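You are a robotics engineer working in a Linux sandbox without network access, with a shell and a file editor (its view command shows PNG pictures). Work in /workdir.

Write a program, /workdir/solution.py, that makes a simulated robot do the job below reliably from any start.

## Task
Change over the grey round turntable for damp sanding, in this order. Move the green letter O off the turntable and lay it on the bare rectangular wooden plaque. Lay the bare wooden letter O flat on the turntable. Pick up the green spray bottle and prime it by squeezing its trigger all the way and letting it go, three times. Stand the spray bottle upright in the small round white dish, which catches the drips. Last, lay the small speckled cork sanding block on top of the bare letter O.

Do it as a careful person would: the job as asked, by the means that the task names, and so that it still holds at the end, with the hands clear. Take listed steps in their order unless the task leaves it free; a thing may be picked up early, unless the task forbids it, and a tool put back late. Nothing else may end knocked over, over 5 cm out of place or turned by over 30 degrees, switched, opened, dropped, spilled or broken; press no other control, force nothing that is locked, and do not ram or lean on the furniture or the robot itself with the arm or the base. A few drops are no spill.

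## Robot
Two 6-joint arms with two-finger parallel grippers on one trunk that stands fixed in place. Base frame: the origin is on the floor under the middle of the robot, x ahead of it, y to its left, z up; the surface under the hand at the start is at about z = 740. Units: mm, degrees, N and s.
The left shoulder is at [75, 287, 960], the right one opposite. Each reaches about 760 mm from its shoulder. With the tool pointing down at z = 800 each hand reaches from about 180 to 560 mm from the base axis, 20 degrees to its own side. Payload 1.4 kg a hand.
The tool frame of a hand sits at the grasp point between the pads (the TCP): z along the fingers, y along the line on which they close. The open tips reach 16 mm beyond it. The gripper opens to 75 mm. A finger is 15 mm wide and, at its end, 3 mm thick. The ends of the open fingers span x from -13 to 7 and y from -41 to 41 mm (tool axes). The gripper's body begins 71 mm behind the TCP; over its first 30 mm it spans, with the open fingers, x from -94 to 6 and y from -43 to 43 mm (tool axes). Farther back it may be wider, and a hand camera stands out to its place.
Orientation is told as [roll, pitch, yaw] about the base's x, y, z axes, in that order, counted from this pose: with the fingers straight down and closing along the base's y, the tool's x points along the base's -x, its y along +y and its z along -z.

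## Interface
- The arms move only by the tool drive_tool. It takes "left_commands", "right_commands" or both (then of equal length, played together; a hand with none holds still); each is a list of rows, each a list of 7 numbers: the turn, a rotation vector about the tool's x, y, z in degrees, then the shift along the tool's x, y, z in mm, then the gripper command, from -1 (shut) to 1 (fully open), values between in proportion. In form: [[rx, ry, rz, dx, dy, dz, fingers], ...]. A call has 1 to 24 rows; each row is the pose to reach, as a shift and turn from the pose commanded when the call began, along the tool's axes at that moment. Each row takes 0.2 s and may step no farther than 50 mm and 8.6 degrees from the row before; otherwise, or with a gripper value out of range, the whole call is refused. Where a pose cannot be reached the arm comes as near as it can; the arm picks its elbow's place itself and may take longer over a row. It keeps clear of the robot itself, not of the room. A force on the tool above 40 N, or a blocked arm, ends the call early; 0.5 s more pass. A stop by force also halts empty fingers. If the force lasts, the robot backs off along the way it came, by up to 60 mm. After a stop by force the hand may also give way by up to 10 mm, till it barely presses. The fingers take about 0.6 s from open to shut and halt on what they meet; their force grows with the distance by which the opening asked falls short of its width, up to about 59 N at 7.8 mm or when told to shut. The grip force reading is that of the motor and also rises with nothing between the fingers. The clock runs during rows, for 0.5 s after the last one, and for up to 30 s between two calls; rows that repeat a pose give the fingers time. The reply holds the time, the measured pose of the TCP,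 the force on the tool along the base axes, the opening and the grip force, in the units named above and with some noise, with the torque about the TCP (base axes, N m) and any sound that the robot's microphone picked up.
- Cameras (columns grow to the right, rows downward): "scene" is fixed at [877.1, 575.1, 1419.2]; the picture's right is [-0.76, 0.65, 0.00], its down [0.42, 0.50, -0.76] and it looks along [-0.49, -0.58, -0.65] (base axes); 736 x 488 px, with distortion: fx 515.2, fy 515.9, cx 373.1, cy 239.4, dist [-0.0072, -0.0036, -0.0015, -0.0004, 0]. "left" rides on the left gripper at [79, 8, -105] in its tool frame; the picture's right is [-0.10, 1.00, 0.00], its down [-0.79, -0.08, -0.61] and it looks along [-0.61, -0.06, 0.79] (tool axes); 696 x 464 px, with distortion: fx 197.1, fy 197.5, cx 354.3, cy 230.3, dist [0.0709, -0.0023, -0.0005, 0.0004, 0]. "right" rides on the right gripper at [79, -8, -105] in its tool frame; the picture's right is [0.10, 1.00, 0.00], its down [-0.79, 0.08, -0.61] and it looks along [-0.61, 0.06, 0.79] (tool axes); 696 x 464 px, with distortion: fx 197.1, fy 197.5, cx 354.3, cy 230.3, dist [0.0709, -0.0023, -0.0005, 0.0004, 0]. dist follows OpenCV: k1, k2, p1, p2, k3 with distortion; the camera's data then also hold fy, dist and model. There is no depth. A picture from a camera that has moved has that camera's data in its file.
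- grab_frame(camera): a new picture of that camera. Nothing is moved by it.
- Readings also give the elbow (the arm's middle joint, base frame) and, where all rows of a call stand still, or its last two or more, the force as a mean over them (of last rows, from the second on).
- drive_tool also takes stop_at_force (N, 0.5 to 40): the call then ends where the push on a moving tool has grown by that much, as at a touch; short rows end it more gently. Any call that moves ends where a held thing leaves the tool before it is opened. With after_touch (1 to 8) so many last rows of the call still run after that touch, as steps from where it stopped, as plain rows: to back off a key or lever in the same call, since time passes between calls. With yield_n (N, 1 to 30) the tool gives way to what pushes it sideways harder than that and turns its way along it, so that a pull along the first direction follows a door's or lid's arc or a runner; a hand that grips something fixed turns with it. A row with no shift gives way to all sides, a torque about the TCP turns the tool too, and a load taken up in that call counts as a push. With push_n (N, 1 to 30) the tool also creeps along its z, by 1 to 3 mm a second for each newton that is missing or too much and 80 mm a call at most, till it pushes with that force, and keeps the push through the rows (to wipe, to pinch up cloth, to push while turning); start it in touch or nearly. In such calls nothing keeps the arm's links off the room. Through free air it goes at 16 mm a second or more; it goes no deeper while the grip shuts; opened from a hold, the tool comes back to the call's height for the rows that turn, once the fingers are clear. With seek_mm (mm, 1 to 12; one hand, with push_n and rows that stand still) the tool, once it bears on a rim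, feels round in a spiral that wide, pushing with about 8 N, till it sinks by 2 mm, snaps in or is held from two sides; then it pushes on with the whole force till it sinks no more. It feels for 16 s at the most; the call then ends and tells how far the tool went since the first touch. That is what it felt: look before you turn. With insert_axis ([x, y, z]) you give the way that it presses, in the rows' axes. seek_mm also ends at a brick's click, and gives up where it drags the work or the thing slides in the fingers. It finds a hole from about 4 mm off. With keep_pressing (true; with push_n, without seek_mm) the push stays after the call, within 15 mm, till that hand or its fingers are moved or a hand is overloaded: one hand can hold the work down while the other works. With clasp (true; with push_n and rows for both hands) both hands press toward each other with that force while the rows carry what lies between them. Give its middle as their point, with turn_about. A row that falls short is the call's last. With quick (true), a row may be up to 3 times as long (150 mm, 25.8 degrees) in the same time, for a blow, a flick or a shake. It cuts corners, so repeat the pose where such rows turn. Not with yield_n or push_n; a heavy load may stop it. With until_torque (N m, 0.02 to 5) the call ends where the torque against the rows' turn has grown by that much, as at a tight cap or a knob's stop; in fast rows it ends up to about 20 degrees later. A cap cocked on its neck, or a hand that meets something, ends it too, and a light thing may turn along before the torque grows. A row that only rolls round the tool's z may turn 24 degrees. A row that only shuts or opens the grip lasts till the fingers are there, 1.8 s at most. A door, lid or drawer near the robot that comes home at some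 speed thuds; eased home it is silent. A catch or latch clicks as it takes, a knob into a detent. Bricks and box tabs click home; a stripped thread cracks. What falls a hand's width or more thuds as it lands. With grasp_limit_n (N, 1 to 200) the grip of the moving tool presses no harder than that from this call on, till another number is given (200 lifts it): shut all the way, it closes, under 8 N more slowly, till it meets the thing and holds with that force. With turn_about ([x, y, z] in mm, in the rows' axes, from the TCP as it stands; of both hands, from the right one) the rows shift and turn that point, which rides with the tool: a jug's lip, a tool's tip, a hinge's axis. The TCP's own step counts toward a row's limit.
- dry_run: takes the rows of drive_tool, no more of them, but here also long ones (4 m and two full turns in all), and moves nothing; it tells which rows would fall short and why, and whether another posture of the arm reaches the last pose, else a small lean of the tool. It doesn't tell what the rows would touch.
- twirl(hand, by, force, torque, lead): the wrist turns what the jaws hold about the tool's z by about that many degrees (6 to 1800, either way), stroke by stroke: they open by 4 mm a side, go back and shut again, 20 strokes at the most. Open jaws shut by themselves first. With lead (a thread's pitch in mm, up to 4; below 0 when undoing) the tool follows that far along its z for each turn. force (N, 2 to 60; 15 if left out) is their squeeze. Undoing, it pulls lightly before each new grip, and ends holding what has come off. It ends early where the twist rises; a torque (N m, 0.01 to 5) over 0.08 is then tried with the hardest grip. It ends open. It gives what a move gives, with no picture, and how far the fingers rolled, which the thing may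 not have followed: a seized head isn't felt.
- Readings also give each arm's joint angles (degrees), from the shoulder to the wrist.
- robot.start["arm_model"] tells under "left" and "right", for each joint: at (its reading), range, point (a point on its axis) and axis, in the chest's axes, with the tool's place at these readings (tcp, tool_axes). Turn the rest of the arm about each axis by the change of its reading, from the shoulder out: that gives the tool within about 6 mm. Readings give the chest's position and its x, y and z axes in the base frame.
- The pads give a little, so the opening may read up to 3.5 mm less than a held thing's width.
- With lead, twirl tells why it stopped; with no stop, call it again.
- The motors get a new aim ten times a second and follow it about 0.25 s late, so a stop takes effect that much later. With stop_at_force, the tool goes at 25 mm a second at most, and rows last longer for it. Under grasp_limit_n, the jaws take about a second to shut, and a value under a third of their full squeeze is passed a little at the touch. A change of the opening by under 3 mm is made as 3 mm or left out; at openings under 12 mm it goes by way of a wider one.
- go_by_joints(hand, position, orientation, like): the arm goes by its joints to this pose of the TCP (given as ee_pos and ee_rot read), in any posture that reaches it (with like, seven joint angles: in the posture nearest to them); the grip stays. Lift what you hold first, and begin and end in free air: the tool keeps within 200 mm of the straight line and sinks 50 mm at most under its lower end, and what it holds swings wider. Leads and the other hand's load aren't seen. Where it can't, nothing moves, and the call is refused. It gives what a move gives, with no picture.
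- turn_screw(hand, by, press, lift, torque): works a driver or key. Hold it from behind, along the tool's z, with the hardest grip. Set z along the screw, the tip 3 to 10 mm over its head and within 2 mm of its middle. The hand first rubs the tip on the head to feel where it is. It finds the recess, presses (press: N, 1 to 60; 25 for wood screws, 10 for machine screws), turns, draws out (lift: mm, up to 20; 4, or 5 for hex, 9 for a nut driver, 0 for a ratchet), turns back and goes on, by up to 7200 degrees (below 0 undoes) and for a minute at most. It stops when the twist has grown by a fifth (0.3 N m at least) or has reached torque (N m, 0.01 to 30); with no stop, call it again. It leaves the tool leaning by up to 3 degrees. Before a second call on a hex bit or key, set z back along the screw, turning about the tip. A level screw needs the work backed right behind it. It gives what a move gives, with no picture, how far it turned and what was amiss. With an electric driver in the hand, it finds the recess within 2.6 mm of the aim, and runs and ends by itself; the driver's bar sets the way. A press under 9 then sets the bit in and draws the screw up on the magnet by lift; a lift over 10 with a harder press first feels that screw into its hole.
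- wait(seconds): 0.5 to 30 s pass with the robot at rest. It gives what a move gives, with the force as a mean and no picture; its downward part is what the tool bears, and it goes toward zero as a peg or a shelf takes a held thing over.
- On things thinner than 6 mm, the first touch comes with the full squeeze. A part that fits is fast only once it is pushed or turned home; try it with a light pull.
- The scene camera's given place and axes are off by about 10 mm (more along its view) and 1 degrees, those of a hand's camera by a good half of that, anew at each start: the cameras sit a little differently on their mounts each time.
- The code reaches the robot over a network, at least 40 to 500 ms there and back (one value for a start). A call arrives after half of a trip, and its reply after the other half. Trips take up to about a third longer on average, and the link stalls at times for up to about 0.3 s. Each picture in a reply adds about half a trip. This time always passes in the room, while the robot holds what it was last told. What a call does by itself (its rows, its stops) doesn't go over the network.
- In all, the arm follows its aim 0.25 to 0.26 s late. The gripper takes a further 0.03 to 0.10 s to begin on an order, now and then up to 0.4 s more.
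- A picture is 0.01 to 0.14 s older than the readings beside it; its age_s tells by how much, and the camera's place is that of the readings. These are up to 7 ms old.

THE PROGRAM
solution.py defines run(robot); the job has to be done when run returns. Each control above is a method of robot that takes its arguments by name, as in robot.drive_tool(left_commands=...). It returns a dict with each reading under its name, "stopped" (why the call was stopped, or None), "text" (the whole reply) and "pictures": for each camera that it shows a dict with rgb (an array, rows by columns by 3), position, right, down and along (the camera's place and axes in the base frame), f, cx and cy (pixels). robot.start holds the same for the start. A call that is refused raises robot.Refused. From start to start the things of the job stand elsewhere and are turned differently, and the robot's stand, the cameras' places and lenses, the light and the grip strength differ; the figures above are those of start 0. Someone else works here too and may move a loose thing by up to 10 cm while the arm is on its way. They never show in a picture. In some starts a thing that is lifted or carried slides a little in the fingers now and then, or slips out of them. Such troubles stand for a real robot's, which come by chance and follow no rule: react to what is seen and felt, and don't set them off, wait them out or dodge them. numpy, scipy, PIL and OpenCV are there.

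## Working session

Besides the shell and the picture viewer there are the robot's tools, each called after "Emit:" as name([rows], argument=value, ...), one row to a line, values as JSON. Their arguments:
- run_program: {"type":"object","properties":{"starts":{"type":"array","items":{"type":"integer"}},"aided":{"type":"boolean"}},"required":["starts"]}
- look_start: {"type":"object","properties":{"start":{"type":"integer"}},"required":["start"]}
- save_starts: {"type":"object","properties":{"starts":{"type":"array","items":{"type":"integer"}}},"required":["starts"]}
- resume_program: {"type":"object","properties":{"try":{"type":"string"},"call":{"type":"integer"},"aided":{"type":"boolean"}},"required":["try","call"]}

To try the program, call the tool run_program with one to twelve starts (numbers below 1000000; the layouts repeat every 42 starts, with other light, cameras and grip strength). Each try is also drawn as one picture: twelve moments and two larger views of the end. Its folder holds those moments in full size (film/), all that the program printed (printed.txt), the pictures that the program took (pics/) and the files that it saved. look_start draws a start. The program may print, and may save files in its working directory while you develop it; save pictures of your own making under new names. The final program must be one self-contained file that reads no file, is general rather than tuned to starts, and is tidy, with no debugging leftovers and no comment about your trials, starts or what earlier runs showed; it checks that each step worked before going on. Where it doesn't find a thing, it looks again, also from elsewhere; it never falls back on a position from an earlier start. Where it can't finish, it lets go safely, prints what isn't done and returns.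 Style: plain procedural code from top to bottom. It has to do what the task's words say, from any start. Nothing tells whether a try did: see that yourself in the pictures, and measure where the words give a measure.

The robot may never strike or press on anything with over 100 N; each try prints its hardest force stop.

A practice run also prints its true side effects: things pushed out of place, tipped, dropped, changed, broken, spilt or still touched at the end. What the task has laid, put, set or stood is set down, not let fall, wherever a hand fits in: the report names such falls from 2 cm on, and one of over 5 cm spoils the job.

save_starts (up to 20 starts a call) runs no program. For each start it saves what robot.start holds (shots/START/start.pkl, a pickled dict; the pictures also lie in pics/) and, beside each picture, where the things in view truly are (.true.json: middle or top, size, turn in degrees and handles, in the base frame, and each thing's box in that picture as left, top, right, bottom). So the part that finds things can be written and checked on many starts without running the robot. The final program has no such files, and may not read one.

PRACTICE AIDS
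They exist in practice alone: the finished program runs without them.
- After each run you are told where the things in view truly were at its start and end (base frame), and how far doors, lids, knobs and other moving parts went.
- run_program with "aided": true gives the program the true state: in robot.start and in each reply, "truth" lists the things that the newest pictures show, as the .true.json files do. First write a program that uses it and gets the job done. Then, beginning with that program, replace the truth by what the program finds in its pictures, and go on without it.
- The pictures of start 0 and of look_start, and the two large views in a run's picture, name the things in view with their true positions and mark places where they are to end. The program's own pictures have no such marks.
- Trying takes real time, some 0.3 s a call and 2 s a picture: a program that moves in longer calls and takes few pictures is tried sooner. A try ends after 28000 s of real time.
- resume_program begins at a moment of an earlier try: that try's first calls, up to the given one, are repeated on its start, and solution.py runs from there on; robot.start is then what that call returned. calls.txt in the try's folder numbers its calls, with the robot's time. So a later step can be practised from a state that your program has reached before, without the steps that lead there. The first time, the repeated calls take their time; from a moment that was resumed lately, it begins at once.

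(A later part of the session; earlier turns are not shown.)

```bash
cd /workdir; sed -n 1,420p solution.py
```

```text
"""Changes the turntable over for damp sanding.

The shapes of the things are fitted to the edges in the pictures. One Kalman filter holds their
places together with the errors of the cameras and of the arms' readings. Every grasp, set-down and
path is chosen by reach and clearance, and every step is checked by touch and by sight.
Lengths are in mm, angles in degrees, poses are 4 x 4 matrices in the base frame.
"""
from itertools import product

import cv2
import numpy as np
from numpy.linalg import inv, norm
from scipy.spatial.transform import Rotation

TABLE = 740.0
SIDE = {"left": 1.0, "right": -1.0}
OTHER = {"left": "right", "right": "left"}
UP = np.array([0.0, 0.0, 1.0])
DOWN = np.diag([-1.0, 1.0, -1.0])


# ---------------------------------------------------------------- poses

def pose(position, rotation=np.eye(3)):
    position = np.asarray(position, float)
    T = np.zeros(np.broadcast_shapes(position.shape[:-1], rotation.shape[:-2]) + (4, 4))
    T[..., :3, :3], T[..., :3, 3], T[..., 3, 3] = rotation, position, 1
    return T


def turn(axes, angles):
    return Rotation.from_euler(axes, angles, degrees=True).as_matrix()


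def twist(x):
    """The pose of a shift and a rotation vector."""
    return pose(x[..., :3], Rotation.from_rotvec(x[..., 3:], degrees=True).as_matrix())


def untwist(T):
    return np.concatenate([T[..., :3, 3], Rotation.from_matrix(T[..., :3, :3]).as_rotvec(degrees=True)], -1)


def apply(T, points):
    return points @ np.swapaxes(T[..., :3, :3], -1, -2) + T[..., None, :3, 3]


def apart(A, B):
    """Distance and angle between two poses."""
    x = untwist(inv(A) @ B)
    return norm(x[..., :3], axis=-1), norm(x[..., 3:], axis=-1)


def raised(T, height):
    return pose(height * UP) @ T


def pointing(position, heading, tilt, roll=0):
    """A tool pose whose fingers lean from straight down towards a heading."""
    return pose(position, turn("ZY", np.stack(np.broadcast_arrays(heading, -tilt), -1)) @ DOWN @ turn("z", roll))


def level(T, height):
    """A pose stood upright at a height, with its heading kept."""
    return pose([*T[:2, 3], height], turn("z", np.degrees(np.arctan2(T[1, 0], T[0, 0]))))


def lean_of(T):
    return np.degrees(np.arccos(min(1, T[2, 2])))


def unit(vectors):
    return vectors / norm(vectors, axis=-1, keepdims=True)


def ramp(value, zero, one):
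    return np.clip((value - zero) / (one - zero), 0, 1)


# ---------------------------------------------------------------- shapes
# A shape is a list of parts. A part is a stack of rounded rectangles, each given as
# (z, x from, x to, y from, y to, corner radius), with a colour and perhaps a hole through it.

def slab(bottom, top, half_x, half_y, radius):
    return [(z, -half_x, half_x, -half_y, half_y, radius) for z in (bottom, top)]


def turned(profile, x=0):
    return [(z, x - r, x + r, -r, r, r) for z, r in profile]


def skin(rows, step):
    """Rings of points on the side of a stack, with their normals."""
    z = np.linspace(rows[0, 0], rows[-1, 0], max(2, int((rows[-1, 0] - rows[0, 0]) / step) + 1))
    x0, x1, y0, y1, r = (np.interp(z, rows[:, 0], rows[:, k])[:, None] for k in range(1, 6))
    half = (x1 - x0) / 2 - r, (y1 - y0) / 2 - r
    corners = np.array([(1, 1), (-1, 1), (-1, -1), (1, -1), (1, 1)])
    ring = []
    for k in range(4):
        ring += [(*corners[k], k + t) for t in np.linspace(0, 1, 2 + int(1.57 * r.max() / step))]
        ring += [(*(corners[k] * (1 - t) + corners[k + 1] * t), k + 1)
                 for t in np.linspace(0, 1, 1 + int(2 * half[k % 2].max() / step))[1:-1]]
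    u, v, quarter = np.array(ring).T
    cos, sin = np.cos(quarter * np.pi / 2), np.sin(quarter * np.pi / 2)
    x, y = (x0 + x1) / 2 + u * half[0] + r * cos, (y0 + y1) / 2 + v * half[1] + r * sin
    normals = np.stack(np.broadcast_arrays(cos, sin, -np.gradient(x * cos + y * sin, z, axis=0)), -1)
    return np.stack(np.broadcast_arrays(x, y, z[:, None]), -1), unit(normals)


def part(rows, colour=None, hole=None, step=4):
    rows = np.array(rows, float)
    hole = None if hole is None else np.array(hole, float)
    skins = [skin(rows, step)] if colour else []
    if hole is not None:
        points, normals = skin(hole, step)
        skins.append((points, -normals))
    return {"rows": rows, "hole": hole, "colour": colour, "skins": skins,
            "low": rows[:, [1, 3, 0]].min(0), "high": rows[:, [2, 4, 0]].max(0)}


def side_distance(rows, points):
    x0, x1, y0, y1, r = (np.interp(points[..., 2], rows[:, 0], rows[:, k]) for k in range(1, 6))
    a = np.abs(points[..., 0] - (x0 + x1) / 2) - (x1 - x0) / 2 + r
    b = np.abs(points[..., 1] - (y0 + y1) / 2) - (y1 - y0) / 2 + r
    return corner_distance(a, b) - r


def corner_distance(a, b):
    return np.hypot(np.maximum(a, 0), np.maximum(b, 0)) + np.minimum(np.maximum(a, b), 0)


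def part_distance(piece, points):
    """How far points lie outside a part; negative inside it."""
    side = side_distance(piece["rows"], points)
    if piece["hole"] is not None:
        side = np.maximum(side, -side_distance(piece["hole"], points))
    return corner_distance(side, np.maximum(piece["low"][2] - points[..., 2], points[..., 2] - piece["high"][2]))


def distance(solids, points, most=60.0):
    """The distance of points from the nearest of some (shape, pose) pairs, up to a limit."""
    flat = points.reshape(-1, 3)
    x, y, z = np.ascontiguousarray(flat.T)
    nearest = np.full(len(flat), most)
    for shape, T in solids:
        for piece in SHAPES[shape]:
            middle = apply(T, (piece["low"] + piece["high"])[None] / 2)[0]
            half = np.abs(T[:3, :3]) @ (piece["high"] - piece["low"]) / 2 + most
            near = np.flatnonzero(np.abs(z - middle[2]) < half[2])
            near = near[np.abs(y[near] - middle[1]) < half[1]]
            near = near[np.abs(x[near] - middle[0]) < half[0]]
            local = (flat[near] - T[:3, 3]) @ T[:3, :3]
            nearest[near] = np.minimum(nearest[near], part_distance(piece, local))
    return nearest.reshape(points.shape[:-1])


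def hidden(solids, points, eye):
    """Which points cannot be seen from an eye."""
    blocked = np.zeros(len(points), bool)
    for shape, T in solids:
        start = (points - T[:3, 3]) @ T[:3, :3]
        ray = (eye - points) @ T[:3, :3] + 1e-6
        length = norm(ray, axis=1)
        for piece in SHAPES[shape]:
            a, b = (piece["low"] - start) / ray, (piece["high"] - start) / ray
            enter = np.maximum(np.minimum(a, b).max(1), 1.5 / length)
            leave = np.minimum(np.maximum(a, b).min(1), 1)
            k = np.flatnonzero((enter < leave) & ~blocked)
            t = np.linspace(enter[k], leave[k], 16)[1:-1, :, None]
            blocked[k] = part_distance(piece, start[k] + t * ray[k]).min(0) < -0.4
    return blocked


def cloud(shape, step):
    """Points spread over a shape's sides."""
    points = np.concatenate([skin(piece["rows"], step)[0].reshape(-1, 3) for piece in SHAPES[shape]])
    return points[np.unique(np.round(points / step * 1.5), axis=0, return_index=True)[1]]


def letter(colour):
    return [part(slab(0, 31, 55, 75, 45.5), colour, hole=slab(0, 31, 19, 39.5, 18))]


FINGER = [(z, x, 6, inner, outer, 0.1) for z, x, inner, outer in
          [(-63, -83, 4, 24), (-52, -70, 4, 24), (-43, -60, 3.8, 20), (-28, -44, 2.2, 13.7), (-14, -30, 1.1, 7.8),
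           (-2, -20.3, 0.5, 5.6), (8, -10.5, 0.1, 3.9), (14, 2.7, 0.1, 2.1)]]
MIRRORED = [(z, x0, x1, -y1, -y0, r) for z, x0, x1, y0, y1, r in FINGER]
SHAPES = {
    "turntable": [part(turned([(49, 110), (58, 110)]), "bright"), part(turned([(0, 76), (49, 76)]))],
    "green O": letter("mint"),
    "bottle": [
        part([(z, -a, a, -b, b, r) for z, a, b, r in
              [(0, 37, 22, 18), (5, 40.5, 25.5, 22), (74, 40.5, 25.5, 22), (82, 38.5, 24.5, 21), (100, 30, 21, 19),
               (130, 14.5, 13.5, 13.5), (138, 12.7, 12.7, 12.7), (161, 12.7, 12.7, 12.7)]], "green"),
        part(turned([(161, 15.7), (181, 15.7)]), "orange"),
        part(turned([(181, 10), (192, 10)]), "orange"),
        part([(181, 30, 39, -13, 13, 3), (191, 15, 38, -13, 13, 3), (193, -10, 37.5, -13, 13, 3),
              (203, -45, 35.5, -13, 13, 3), (212, -45, 33, -13, 13, 3), (221, -45, 25, -13, 13, 3),
              (224, -45, -20, -12, 12, 3)], "white"),
        part([(205, -58, -45, -8, 8, 1), (221, -58, -45, -8, 8, 1)], "orange"),
        part([(154, -45, -39, -5, 5, 1), (175, -47.3, -39.5, -5.5, 5.5, 1), (200, -40, -31, -5.5, 5.5, 1)], "orange")],
    "bare O": letter("tan"),
    "dish": [part(turned([(0, 34), (8, 40), (18, 43), (24, 50), (27, 52)]), "white")],
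    "plaque": [part(slab(0, 18, 85, 55, 18), "tan")],
    "block": [part([(z, -a, a, -b, b, 0.5) for z, a, b in [(0, 53, 30), (4, 55, 31), (25, 55, 31), (29, 53.5, 30)]],
                   "cork")],
    "finger": [part(FINGER[:3]), part(FINGER[2:], "dark", step=2)],
    "thumb": [part(MIRRORED[:3]), part(MIRRORED[2:], "dark", step=2)],
    "palm": [part([(z, -95, 6, -46, 46, 2) for z in (-102, -63)]), part(turned([(-200, 29), (-102, 29)], -44))],
    "camera": [part([(z, -20, 80, -8, 8, 2) for z in (-135, -119)]),
               part([(-141, 84, 88, -19, 19, 1), (-127, 73, 104, -19, 19, 1), (-110, 89, 93, -19, 19, 1)])],
    "upper arm": [part(turned([(-35, 40), (295, 40)]))],
    "forearm": [part(turned([(-30, 45), (280, 45)]))],
    "wrist": [part(turned([(-20, 45), (105, 45)]))],
    "motor": [part(turned([(20, 31), (85, 31)]))],
    "shoulder": [part(turned([(-100, 50), (0, 50)]))],
    "stand": [part([(z, -80, 160, -430, 430, 1) for z in (800, 860)]), part(turned([(860, 30), (1500, 30)], -20)),
              part(turned([(0, 70), (800, 70)]))],
}
THINGS = ["turntable", "green O", "bottle", "bare O", "dish", "plaque", "block"]
FINGERS = ["finger", "thumb"]
TOPS = {"turntable": 58, "green O": 31, "bare O": 31, "dish": 10, "plaque": 18, "block": 30}
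CARRIERS = {"green O": ["turntable", "plaque"], "bare O": ["turntable"], "bottle": ["dish"],
            "block": ["turntable", "bare O"]}  # what each thing can rest on, besides the table


# ---------------------------------------------------------------- the arms

UPPER_ARM, FOREARM, FOREARM_BEND = 264.0, np.hypot(60, 245), np.arctan2(60, 245)
JOINT_LOW = np.array([-148.0, -88, 16, -88, 2, -118])
JOINT_HIGH = np.array([173.0, 118, 175, 88, 178, 118])


def arm_axes(heading):
    """The level directions along and across an arm that is swung to a heading (radians)."""
    cos, sin = np.cos(heading), np.sin(heading)
    return np.stack([cos, sin, 0 * cos], -1), np.stack([-sin, cos, 0 * cos], -1)


def forward(hand, angles):
    """The tool pose, and the points of shoulder, elbow, both wrist joints and the end of the wrist's motor."""
    q = np.radians(np.moveaxis(angles, -1, 0))[..., None]
    side = SIDE[hand]
    along, across = arm_axes(-side * q[0, ..., 0])
    pitch = q[1] + q[2] + q[3]
    upper, fore, link, normal = (np.sin(a) * along + np.cos(a) * UP for a in
                                 (q[1], q[1] + q[2] - FOREARM_BEND, pitch, pitch + np.pi / 2))
    shoulder = [60, 300 * side, 960] + 20 * along
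    joints = np.cumsum([shoulder, UPPER_ARM * upper, FOREARM * fore, 74 * link, -85 * normal], 0)
    z = np.sin(q[4]) * link - side * np.cos(q[4]) * across
    x = np.cos(q[5]) * normal - side * np.sin(q[5]) * np.cross(z, normal)
    return pose(joints[3] + 166.3 * z + 44 * x, np.stack([x, np.cross(z, x), z], -1)), np.moveaxis(joints, 0, -2)


def backward(hand, T):
    """The joint angles for a tool pose, and how many mm the arm could stretch farther."""
    side = SIDE[hand]
    x, z = T[..., :3, 0], T[..., :3, 2]
    wrist = T[..., :3, 3] - 166.3 * z - 44 * x - [60, 300 * side, 960]
    heading = np.arctan2(wrist[..., 1], wrist[..., 0])
    along, across = arm_axes(heading)
    pitch = (np.arctan2((z * along).sum(-1), z[..., 2]) + np.pi / 2) % (2 * np.pi) - np.pi / 2
    normal = np.cos(pitch)[..., None] * along - np.sin(pitch)[..., None] * UP
    yaw = np.arccos(np.clip(-side * (z * across).sum(-1), -1, 1))
    roll = np.arctan2(-side * (x * np.cross(z, normal)).sum(-1), (x * normal).sum(-1))
    out = np.hypot(wrist[..., 0], wrist[..., 1]) - 20 - 74 * np.sin(pitch)
    high = wrist[..., 2] - 74 * np.cos(pitch)
    span = np.hypot(out, high)
    bend = np.arccos(np.clip((span ** 2 - UPPER_ARM ** 2 - FOREARM ** 2) / (2 * UPPER_ARM * FOREARM), -1, 1))
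    shoulder = np.arctan2(out, high) - np.arctan2(FOREARM * np.sin(bend), UPPER_ARM + FOREARM * np.cos(bend))
    elbow = bend + FOREARM_BEND
    angles = np.stack([-side * heading, shoulder, elbow, pitch - shoulder - elbow, yaw, roll], -1)
    return np.degrees(angles), UPPER_ARM + FOREARM - span


# ---------------------------------------------------------------- what is believed
# The filter's state: the twist of the scene camera; for each arm the offsets of its six joints,
# the shift of its base and the twist of its camera; and a twist for each thing.

SLOT = {"scene": slice(0, 6), "left": slice(6, 21), "right": slice(21, 36)}
SLOT.update({name: slice(36 + 6 * k, 42 + 6 * k) for k, name in enumerate(THINGS)})
STATES = 36 + 6 * len(THINGS)
SCENE_DOUBT = [8, 8, 15, 0.9, 0.9, 0.9]
ARM_DOUBT = [0.4, 0.4, 0.7, 3.5, 1.2, 2, 6, 4, 3, 4, 4, 6, 0.5, 0.5, 0.5]
ARM_DRIFT = [0.07, 0.07, 0.07, 0.17, 0.15, 0.17, 0.6, 0.6, 0.6, 0, 0, 0, 0, 0, 0]
RESTING = [10, 10, 0.5, 0.3, 0.3, 8]
LEANING = [5, 5, 1, 4, 4, 8]
REST_DRIFT = [0.4, 0.4, 0, 0, 0, 0.3]
GRIPPED = [5, 2, 5, 3, 5, 3]
GRIP_DRIFT = [1, 0.3, 1, 0.5, 1.5, 0.5]


def first_belief():
    """Nothing found yet. A wrist that reads wrongly in pitch still has its fingertips near their reading."""
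    spread = np.diag(np.r_[SCENE_DOUBT, ARM_DOUBT, ARM_DOUBT, np.ones(STATES - 36)])
    for hand in SIDE:
        first = SLOT[hand].start
        spread[first + 6, first + 3] = 240 * np.radians(ARM_DOUBT[3])
    return {"error": np.zeros(STATES), "cov": spread @ spread.T, "place": {}, "holder": {}}


def with_thing(belief, name, place, doubt, holder=None):
    """The belief with a thing put anew: on its own, or in the tool frame of the hand that holds it."""
    cov, slot = belief["cov"].copy(), SLOT[name]
    cov[slot], cov[:, slot] = 0, 0
    cov[slot, slot] = np.diag(np.square(doubt))
    return {"error": belief["error"], "cov": cov, "place": {**belief["place"], name: place},
            "holder": {**belief["holder"], name: holder}}


def doubt_at_rest(name, T):
    """How closely a guessed place holds. A bottle may lean, unless it stands on the table."""
    return LEANING if name == "bottle" and T[2, 3] > TABLE + 5 else RESTING


def without(belief, name):
    return {**belief, **{key: {k: v for k, v in belief[key].items() if k != name} for key in ("place", "holder")}}


def nudged(belief, step):
    """The belief moved by one step of the state, or by many side by side."""
    places = {}
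    for name, T in belief["place"].items():
        pivot = np.zeros(3) if belief["holder"][name] else T[:3, 3]
        places[name] = pose(pivot) @ twist(step[..., SLOT[name]]) @ pose(-pivot) @ T
    return {**belief, "error": belief["error"] + step, "place": places}


def true_arm(belief, hand, angles):
    """Where the tool and the joints truly are at these joint readings."""
    error = belief["error"][..., SLOT[hand]]
    T, joints = forward(hand, angles + error[..., :6])
    return pose(error[..., 6:9]) @ T, joints + error[..., None, 6:9]


def readings_for(belief, hand, T):
    """The joint readings that put the tool truly at a pose, and the margin to the arm's limits."""
    error = belief["error"][SLOT[hand]]
    angles, stretch = backward(hand, pose(-error[6:9]) @ T)
    angles = angles - error[:6]
    return angles, np.minimum(stretch / 1.5, np.minimum(angles - JOINT_LOW, JOINT_HIGH - angles).min(-1))


def tool_pose(moment, hand, belief=None):
    """Where a tool is in the world as it is now, or as it was when a picture was taken."""
    return true_arm(belief or moment["belief"], hand, moment["angles"][hand])[0]


def thing_pose(moment, name, belief=None):
    belief = belief or moment["belief"]
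    holder = belief["holder"][name]
    return tool_pose(moment, holder, belief) @ belief["place"][name] if holder else belief["place"][name]


def camera_pose(view, belief):
    camera = view["camera"]
    mount = twist(belief["error"][..., SLOT[camera]][..., -6:])
    if camera == "scene":
        return view["pose"] @ mount
    return tool_pose(view, camera, belief) @ view["mount"] @ mount


def held(world, hand):
    return next((name for name, holder in world["belief"]["holder"].items() if holder == hand), None)


def finger_solids(T, width):
    return [("finger", T @ pose([0, width / 2, 0])), ("thumb", T @ pose([0, -width / 2, 0]))]


def arm_solids(belief, hand, angles, width):
    """One arm as (shape, pose) pairs, its camera last."""
    T, joints = true_arm(belief, hand, angles)
    solids = [("shoulder", pose(joints[0]))]
    for shape, a, b in zip(("upper arm", "forearm", "wrist", "motor"), joints, joints[1:]):
        solids.append((shape, pose(a, Rotation.align_vectors(b - a, UP)[0].as_matrix())))
    return solids + finger_solids(T, width) + [("palm", T), ("camera", T)]


def all_solids(view, belief):
    """Everything known that can stand in a camera's way."""
    solids = [("stand", np.eye(4))] + [(name, thing_pose(view, name, belief)) for name in belief["place"]]
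    for hand in SIDE:
        arm = arm_solids(belief, hand, view["angles"][hand], view["width"][hand])
        solids += arm[:-1] if hand == view["camera"] else arm
    return solids


def lies_over(name, T, points):
    """Which points lie over the top of a thing in some pose."""
    return side_distance(SHAPES[name][0]["rows"][-1:], apply(inv(T), points)) < 0


def ground(belief, name, points):
    """The height at which a thing would rest with its middle over each point."""
    height = np.full(points.shape[:-1], TABLE)
    for other in CARRIERS.get(name, ()):
        if other in belief["place"] and not belief["holder"][other]:
            T = belief["place"][other]
            height = np.where(lies_over(other, T, points), np.maximum(height, T[2, 3] + TOPS[other]), height)
    return height


# ---------------------------------------------------------------- pictures

def colour_maps(image):
    """How well each pixel suits each of the colours that the shapes name, from 0 to 1."""
    hue, rich, value = cv2.split(cv2.cvtColor(image, cv2.COLOR_RGB2HSV))
    glare = ramp(value, 0.8, 0.95)
    warm = ramp(hue, 14, 20) * ramp(hue - 14 * glare, 56, 48)
    tan = warm * ramp(rich, 0.15, 0.25) * ramp(value, 0.15, 0.27)
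    light = image.mean(2)
    speckle = cv2.blur(np.abs(light - cv2.medianBlur(light, 5)) / (light + 0.1), (5, 5))
    maps = {"tan": tan, "cork": tan * (0.2 + 0.8 * ramp(speckle, 0.006, 0.012)),
            "orange": warm * ramp(rich, 0.45, 0.6) * ramp(value, 0.2, 0.3),
            "mint": ramp(hue, 105, 125) * ramp(hue, 190, 175) * ramp(rich, 0.1, 0.2) * ramp(value, 0.14, 0.25),
            "green": ramp(hue, 90, 105) * ramp(hue, 160, 150) * ramp(rich, 0.1, 0.4) * ramp(value, 0.08, 0.14)}
    maps = {colour: np.maximum(suits, 0.4 * glare * ramp(rich, 0.45, 0.3)) for colour, suits in maps.items()}
    return {**maps, "white": ramp(rich, 0.3, 0.2) * ramp(value, 0.3, 0.6), "bright": ramp(value, 0.22, 0.45),
            "dark": ramp(value, 0.55, 0.4) * ramp(rich * value, 0.12, 0.07)}
```

View /workdir/runs/054_start3026/film.png

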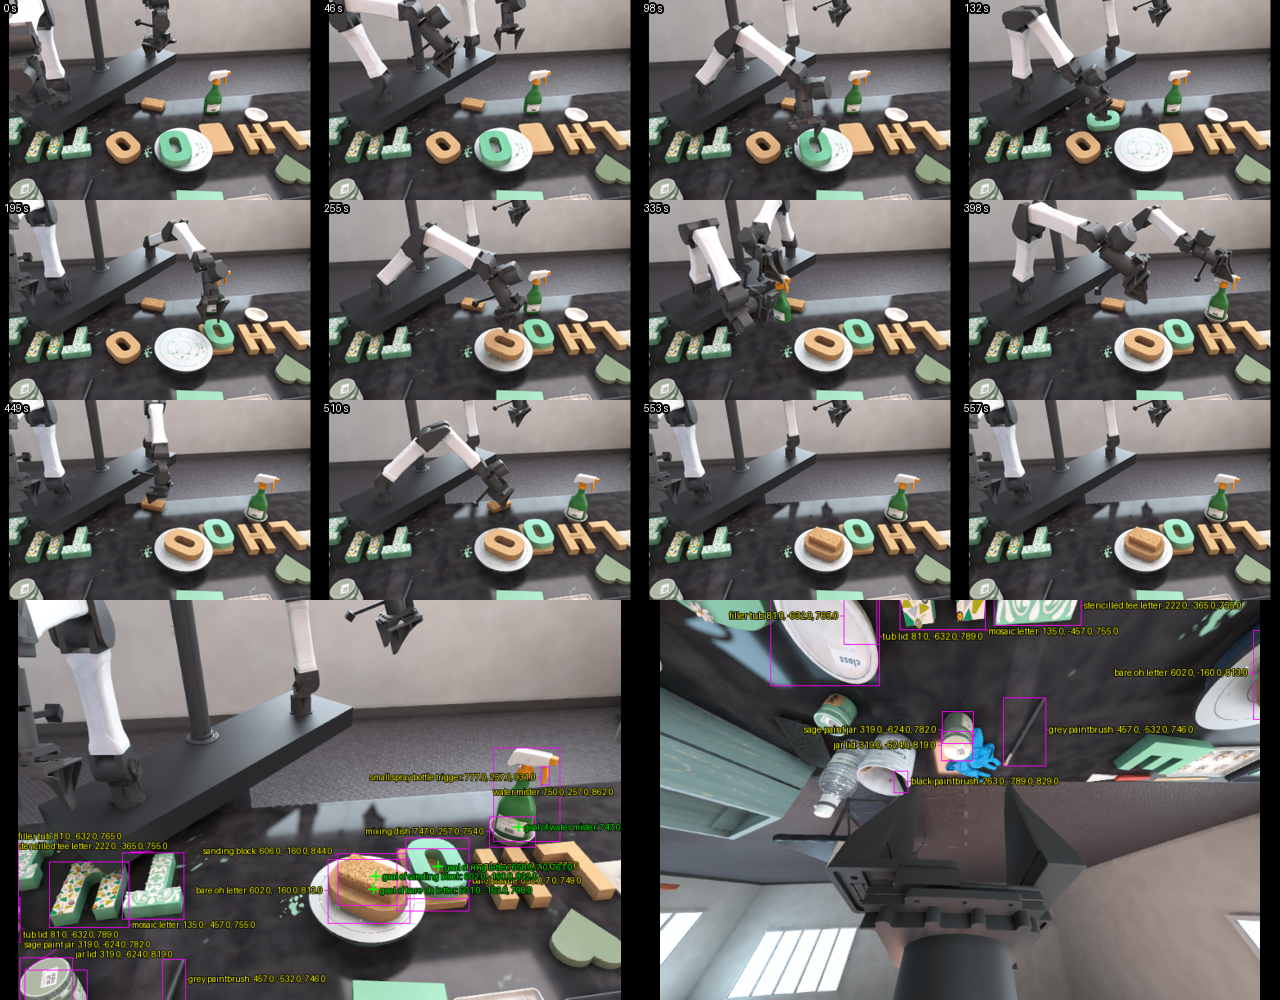

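View /workdir/runs/054_start3035/film.png

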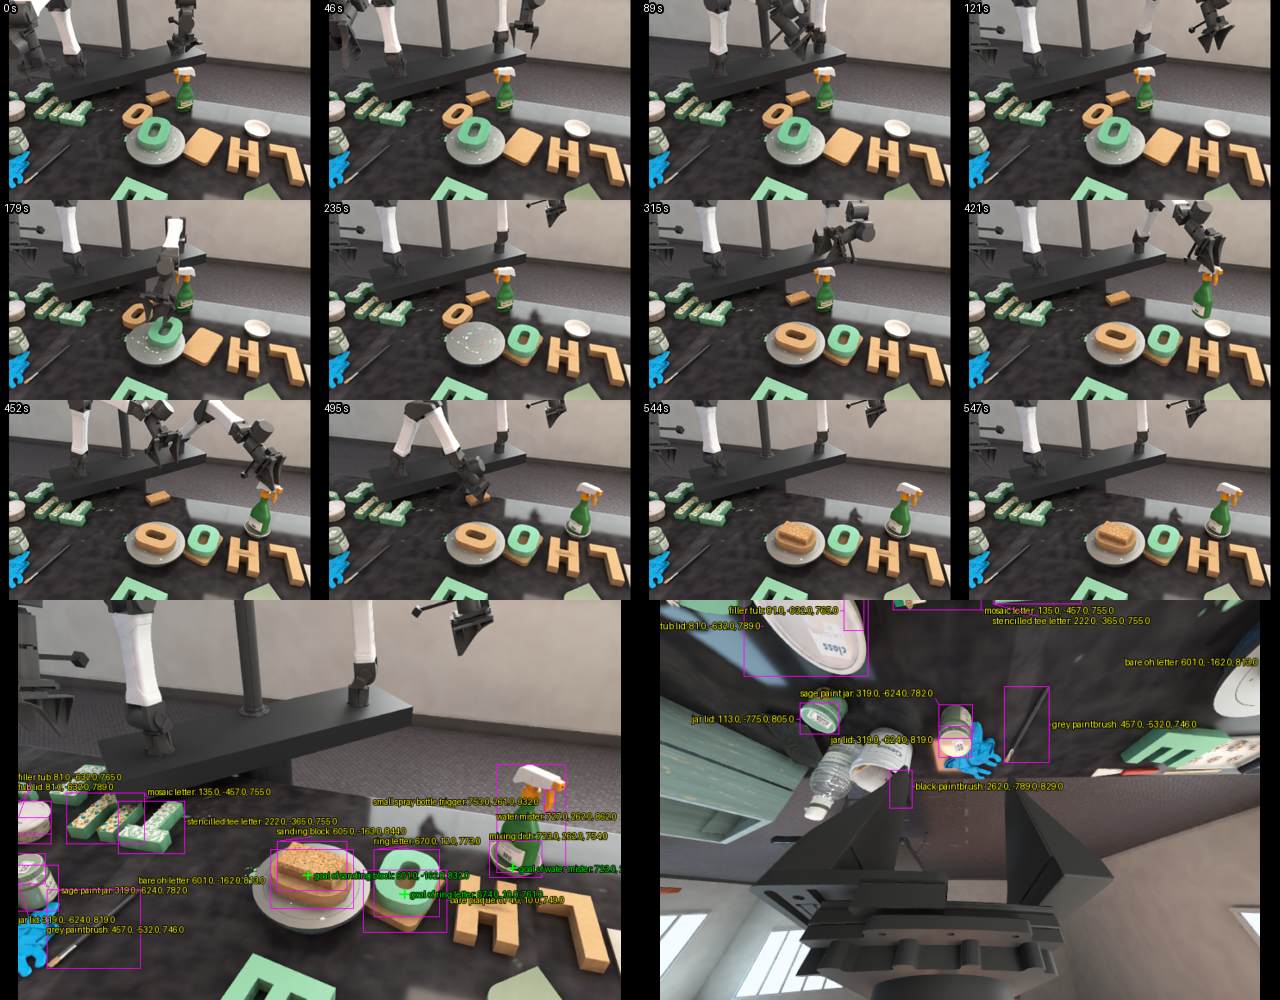

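```bash
cd /workdir; ls shots | head -5; f=$(ls shots/0/pics/*scene*.true.json); python3 - <<'E'
import json,glob
import numpy as np
for s in ['0','1','2','3','11']:
    fs=glob.glob(f'/workdir/shots/{s}/pics/*scene*.true.json')
    if not fs: continue
    d=json.load(open(fs[0]))
    items=d if isinstance(d,list) else d.get('things',d)
    for t in items:
        n=t.get('name') if isinstance(t,dict) else t
        if any(k in str(n) for k in ('mister','trigger','dish')):
            print(s,t)
E
```

```text
0
1
10
11
12
0 {'name': 'water mister', 'centre': [524.0, 80.0, 852.0], 'size': [99.0, 52.0, 225.0], 'yaw': 149.0, 'tilt': 0, 'foot_top_z': [740.0, 965.0], 'box': [307, 188, 375, 305]}
0 {'name': 'small spray bottle trigger', 'centre': [550.0, 64.0, 920.0], 'handles': [[556.0, 60.0, 915.0]], 'moves': 'turns', 'axis': [0.52, 0.85, 0.0], 'pivot': [547.0, 66.0, 943.0], 'now': -0.0, 'shut_open': [0.0, 20.0], 'box': [317, 211, 326, 234]}
0 {'name': 'mixing dish', 'centre': [591.0, 282.0, 754.0], 'size': [104.0, 101.0, 28.0], 'yaw': -137.0, 'tilt': 0, 'foot_top_z': [740.0, 768.0], 'box': [360, 355, 432, 419]}
1 {'name': 'water mister', 'centre': [445.0, 98.0, 852.0], 'size': [99.0, 52.0, 225.0], 'yaw': 96.0, 'tilt': 0, 'foot_top_z': [740.0, 965.0], 'box': [361, 195, 409, 283]}
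1 {'name': 'small spray bottle trigger', 'centre': [448.0, 67.0, 920.0], 'handles': [[449.0, 60.0, 915.0]], 'moves': 'turns', 'axis': [0.99, 0.11, 0.0], 'pivot': [448.0, 71.0, 943.0], 'now': -0.0, 'shut_open': [0.0, 20.0], 'box': [366, 214, 375, 231]}
1 {'name': 'mixing dish', 'centre': [419.0, 363.0, 754.0], 'size': [104.0, 101.0, 28.0], 'yaw': 143.0, 'tilt': 0, 'foot_top_z': [740.0, 768.0], 'box': [471, 222, 517, 258]}
2 {'name': 'water mister', 'centre': [560.0, 185.0, 852.0], 'size': [99.0, 52.0, 225.0], 'yaw': -135.0, 'tilt': 0, 'foot_top_z': [740.0, 965.0], 'box': [447, 162, 503, 251]}
2 {'name': 'small spray bottle trigger', 'centre': [581.0, 207.0, 920.0], 'handles': [[586.0, 211.0, 915.0]], 'moves': 'turns', 'axis': [-0.7, 0.71, 0.0], 'pivot': [579.0, 204.0, 943.0], 'now': -0.0, 'shut_open': [0.0, 20.0], 'box': [488, 177, 494, 192]}
2 {'name': 'mixing dish', 'centre': [748.0, 258.0, 754.0], 'size': [104.0, 101.0, 28.0], 'yaw': -132.0, 'tilt': 0, 'foot_top_z': [740.0, 768.0], 'box': [536, 231, 585, 268]}
3 {'name': 'water mister', 'centre': [487.0, 198.0, 852.0], 'size': [99.0, 52.0, 225.0], 'yaw': -139.0, 'tilt': 0, 'foot_top_z': [740.0, 965.0], 'box': [395, 162, 458, 263]}
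3 {'name': 'small spray bottle trigger', 'centre': [510.0, 218.0, 920.0], 'handles': [[515.0, 223.0, 915.0]], 'moves': 'turns', 'axis': [-0.66, 0.75, 0.0], 'pivot': [507.0, 215.0, 943.0], 'now': -0.0, 'shut_open': [0.0, 20.0], 'box': [441, 186, 449, 205]}
3 {'name': 'mixing dish', 'centre': [691.0, 291.0, 754.0], 'size': [104.0, 101.0, 28.0], 'yaw': -17.0, 'tilt': 0, 'foot_top_z': [740.0, 768.0], 'box': [502, 276, 562, 327]}
11 {'name': 'water mister', 'centre': [429.0, 80.0, 852.0], 'size': [99.0, 52.0, 225.0], 'yaw': 77.0, 'tilt': 0, 'foot_top_z': [740.0, 965.0], 'box': [369, 167, 433, 289]}
11 {'name': 'small spray bottle trigger', 'centre': [422.0, 50.0, 920.0], 'handles': [[420.0, 44.0, 915.0]], 'moves': 'turns', 'axis': [0.97, -0.23, 0.0], 'pivot': [423.0, 54.0, 943.0], 'now': -0.0, 'shut_open': [0.0, 20.0], 'box': [376, 186, 385, 208]}
11 {'name': 'mixing dish', 'centre': [721.0, 262.0, 754.0], 'size': [104.0, 101.0, 28.0], 'yaw': 127.0, 'tilt': 0, 'foot_top_z': [740.0, 768.0], 'box': [478, 398, 556, 468]}
```

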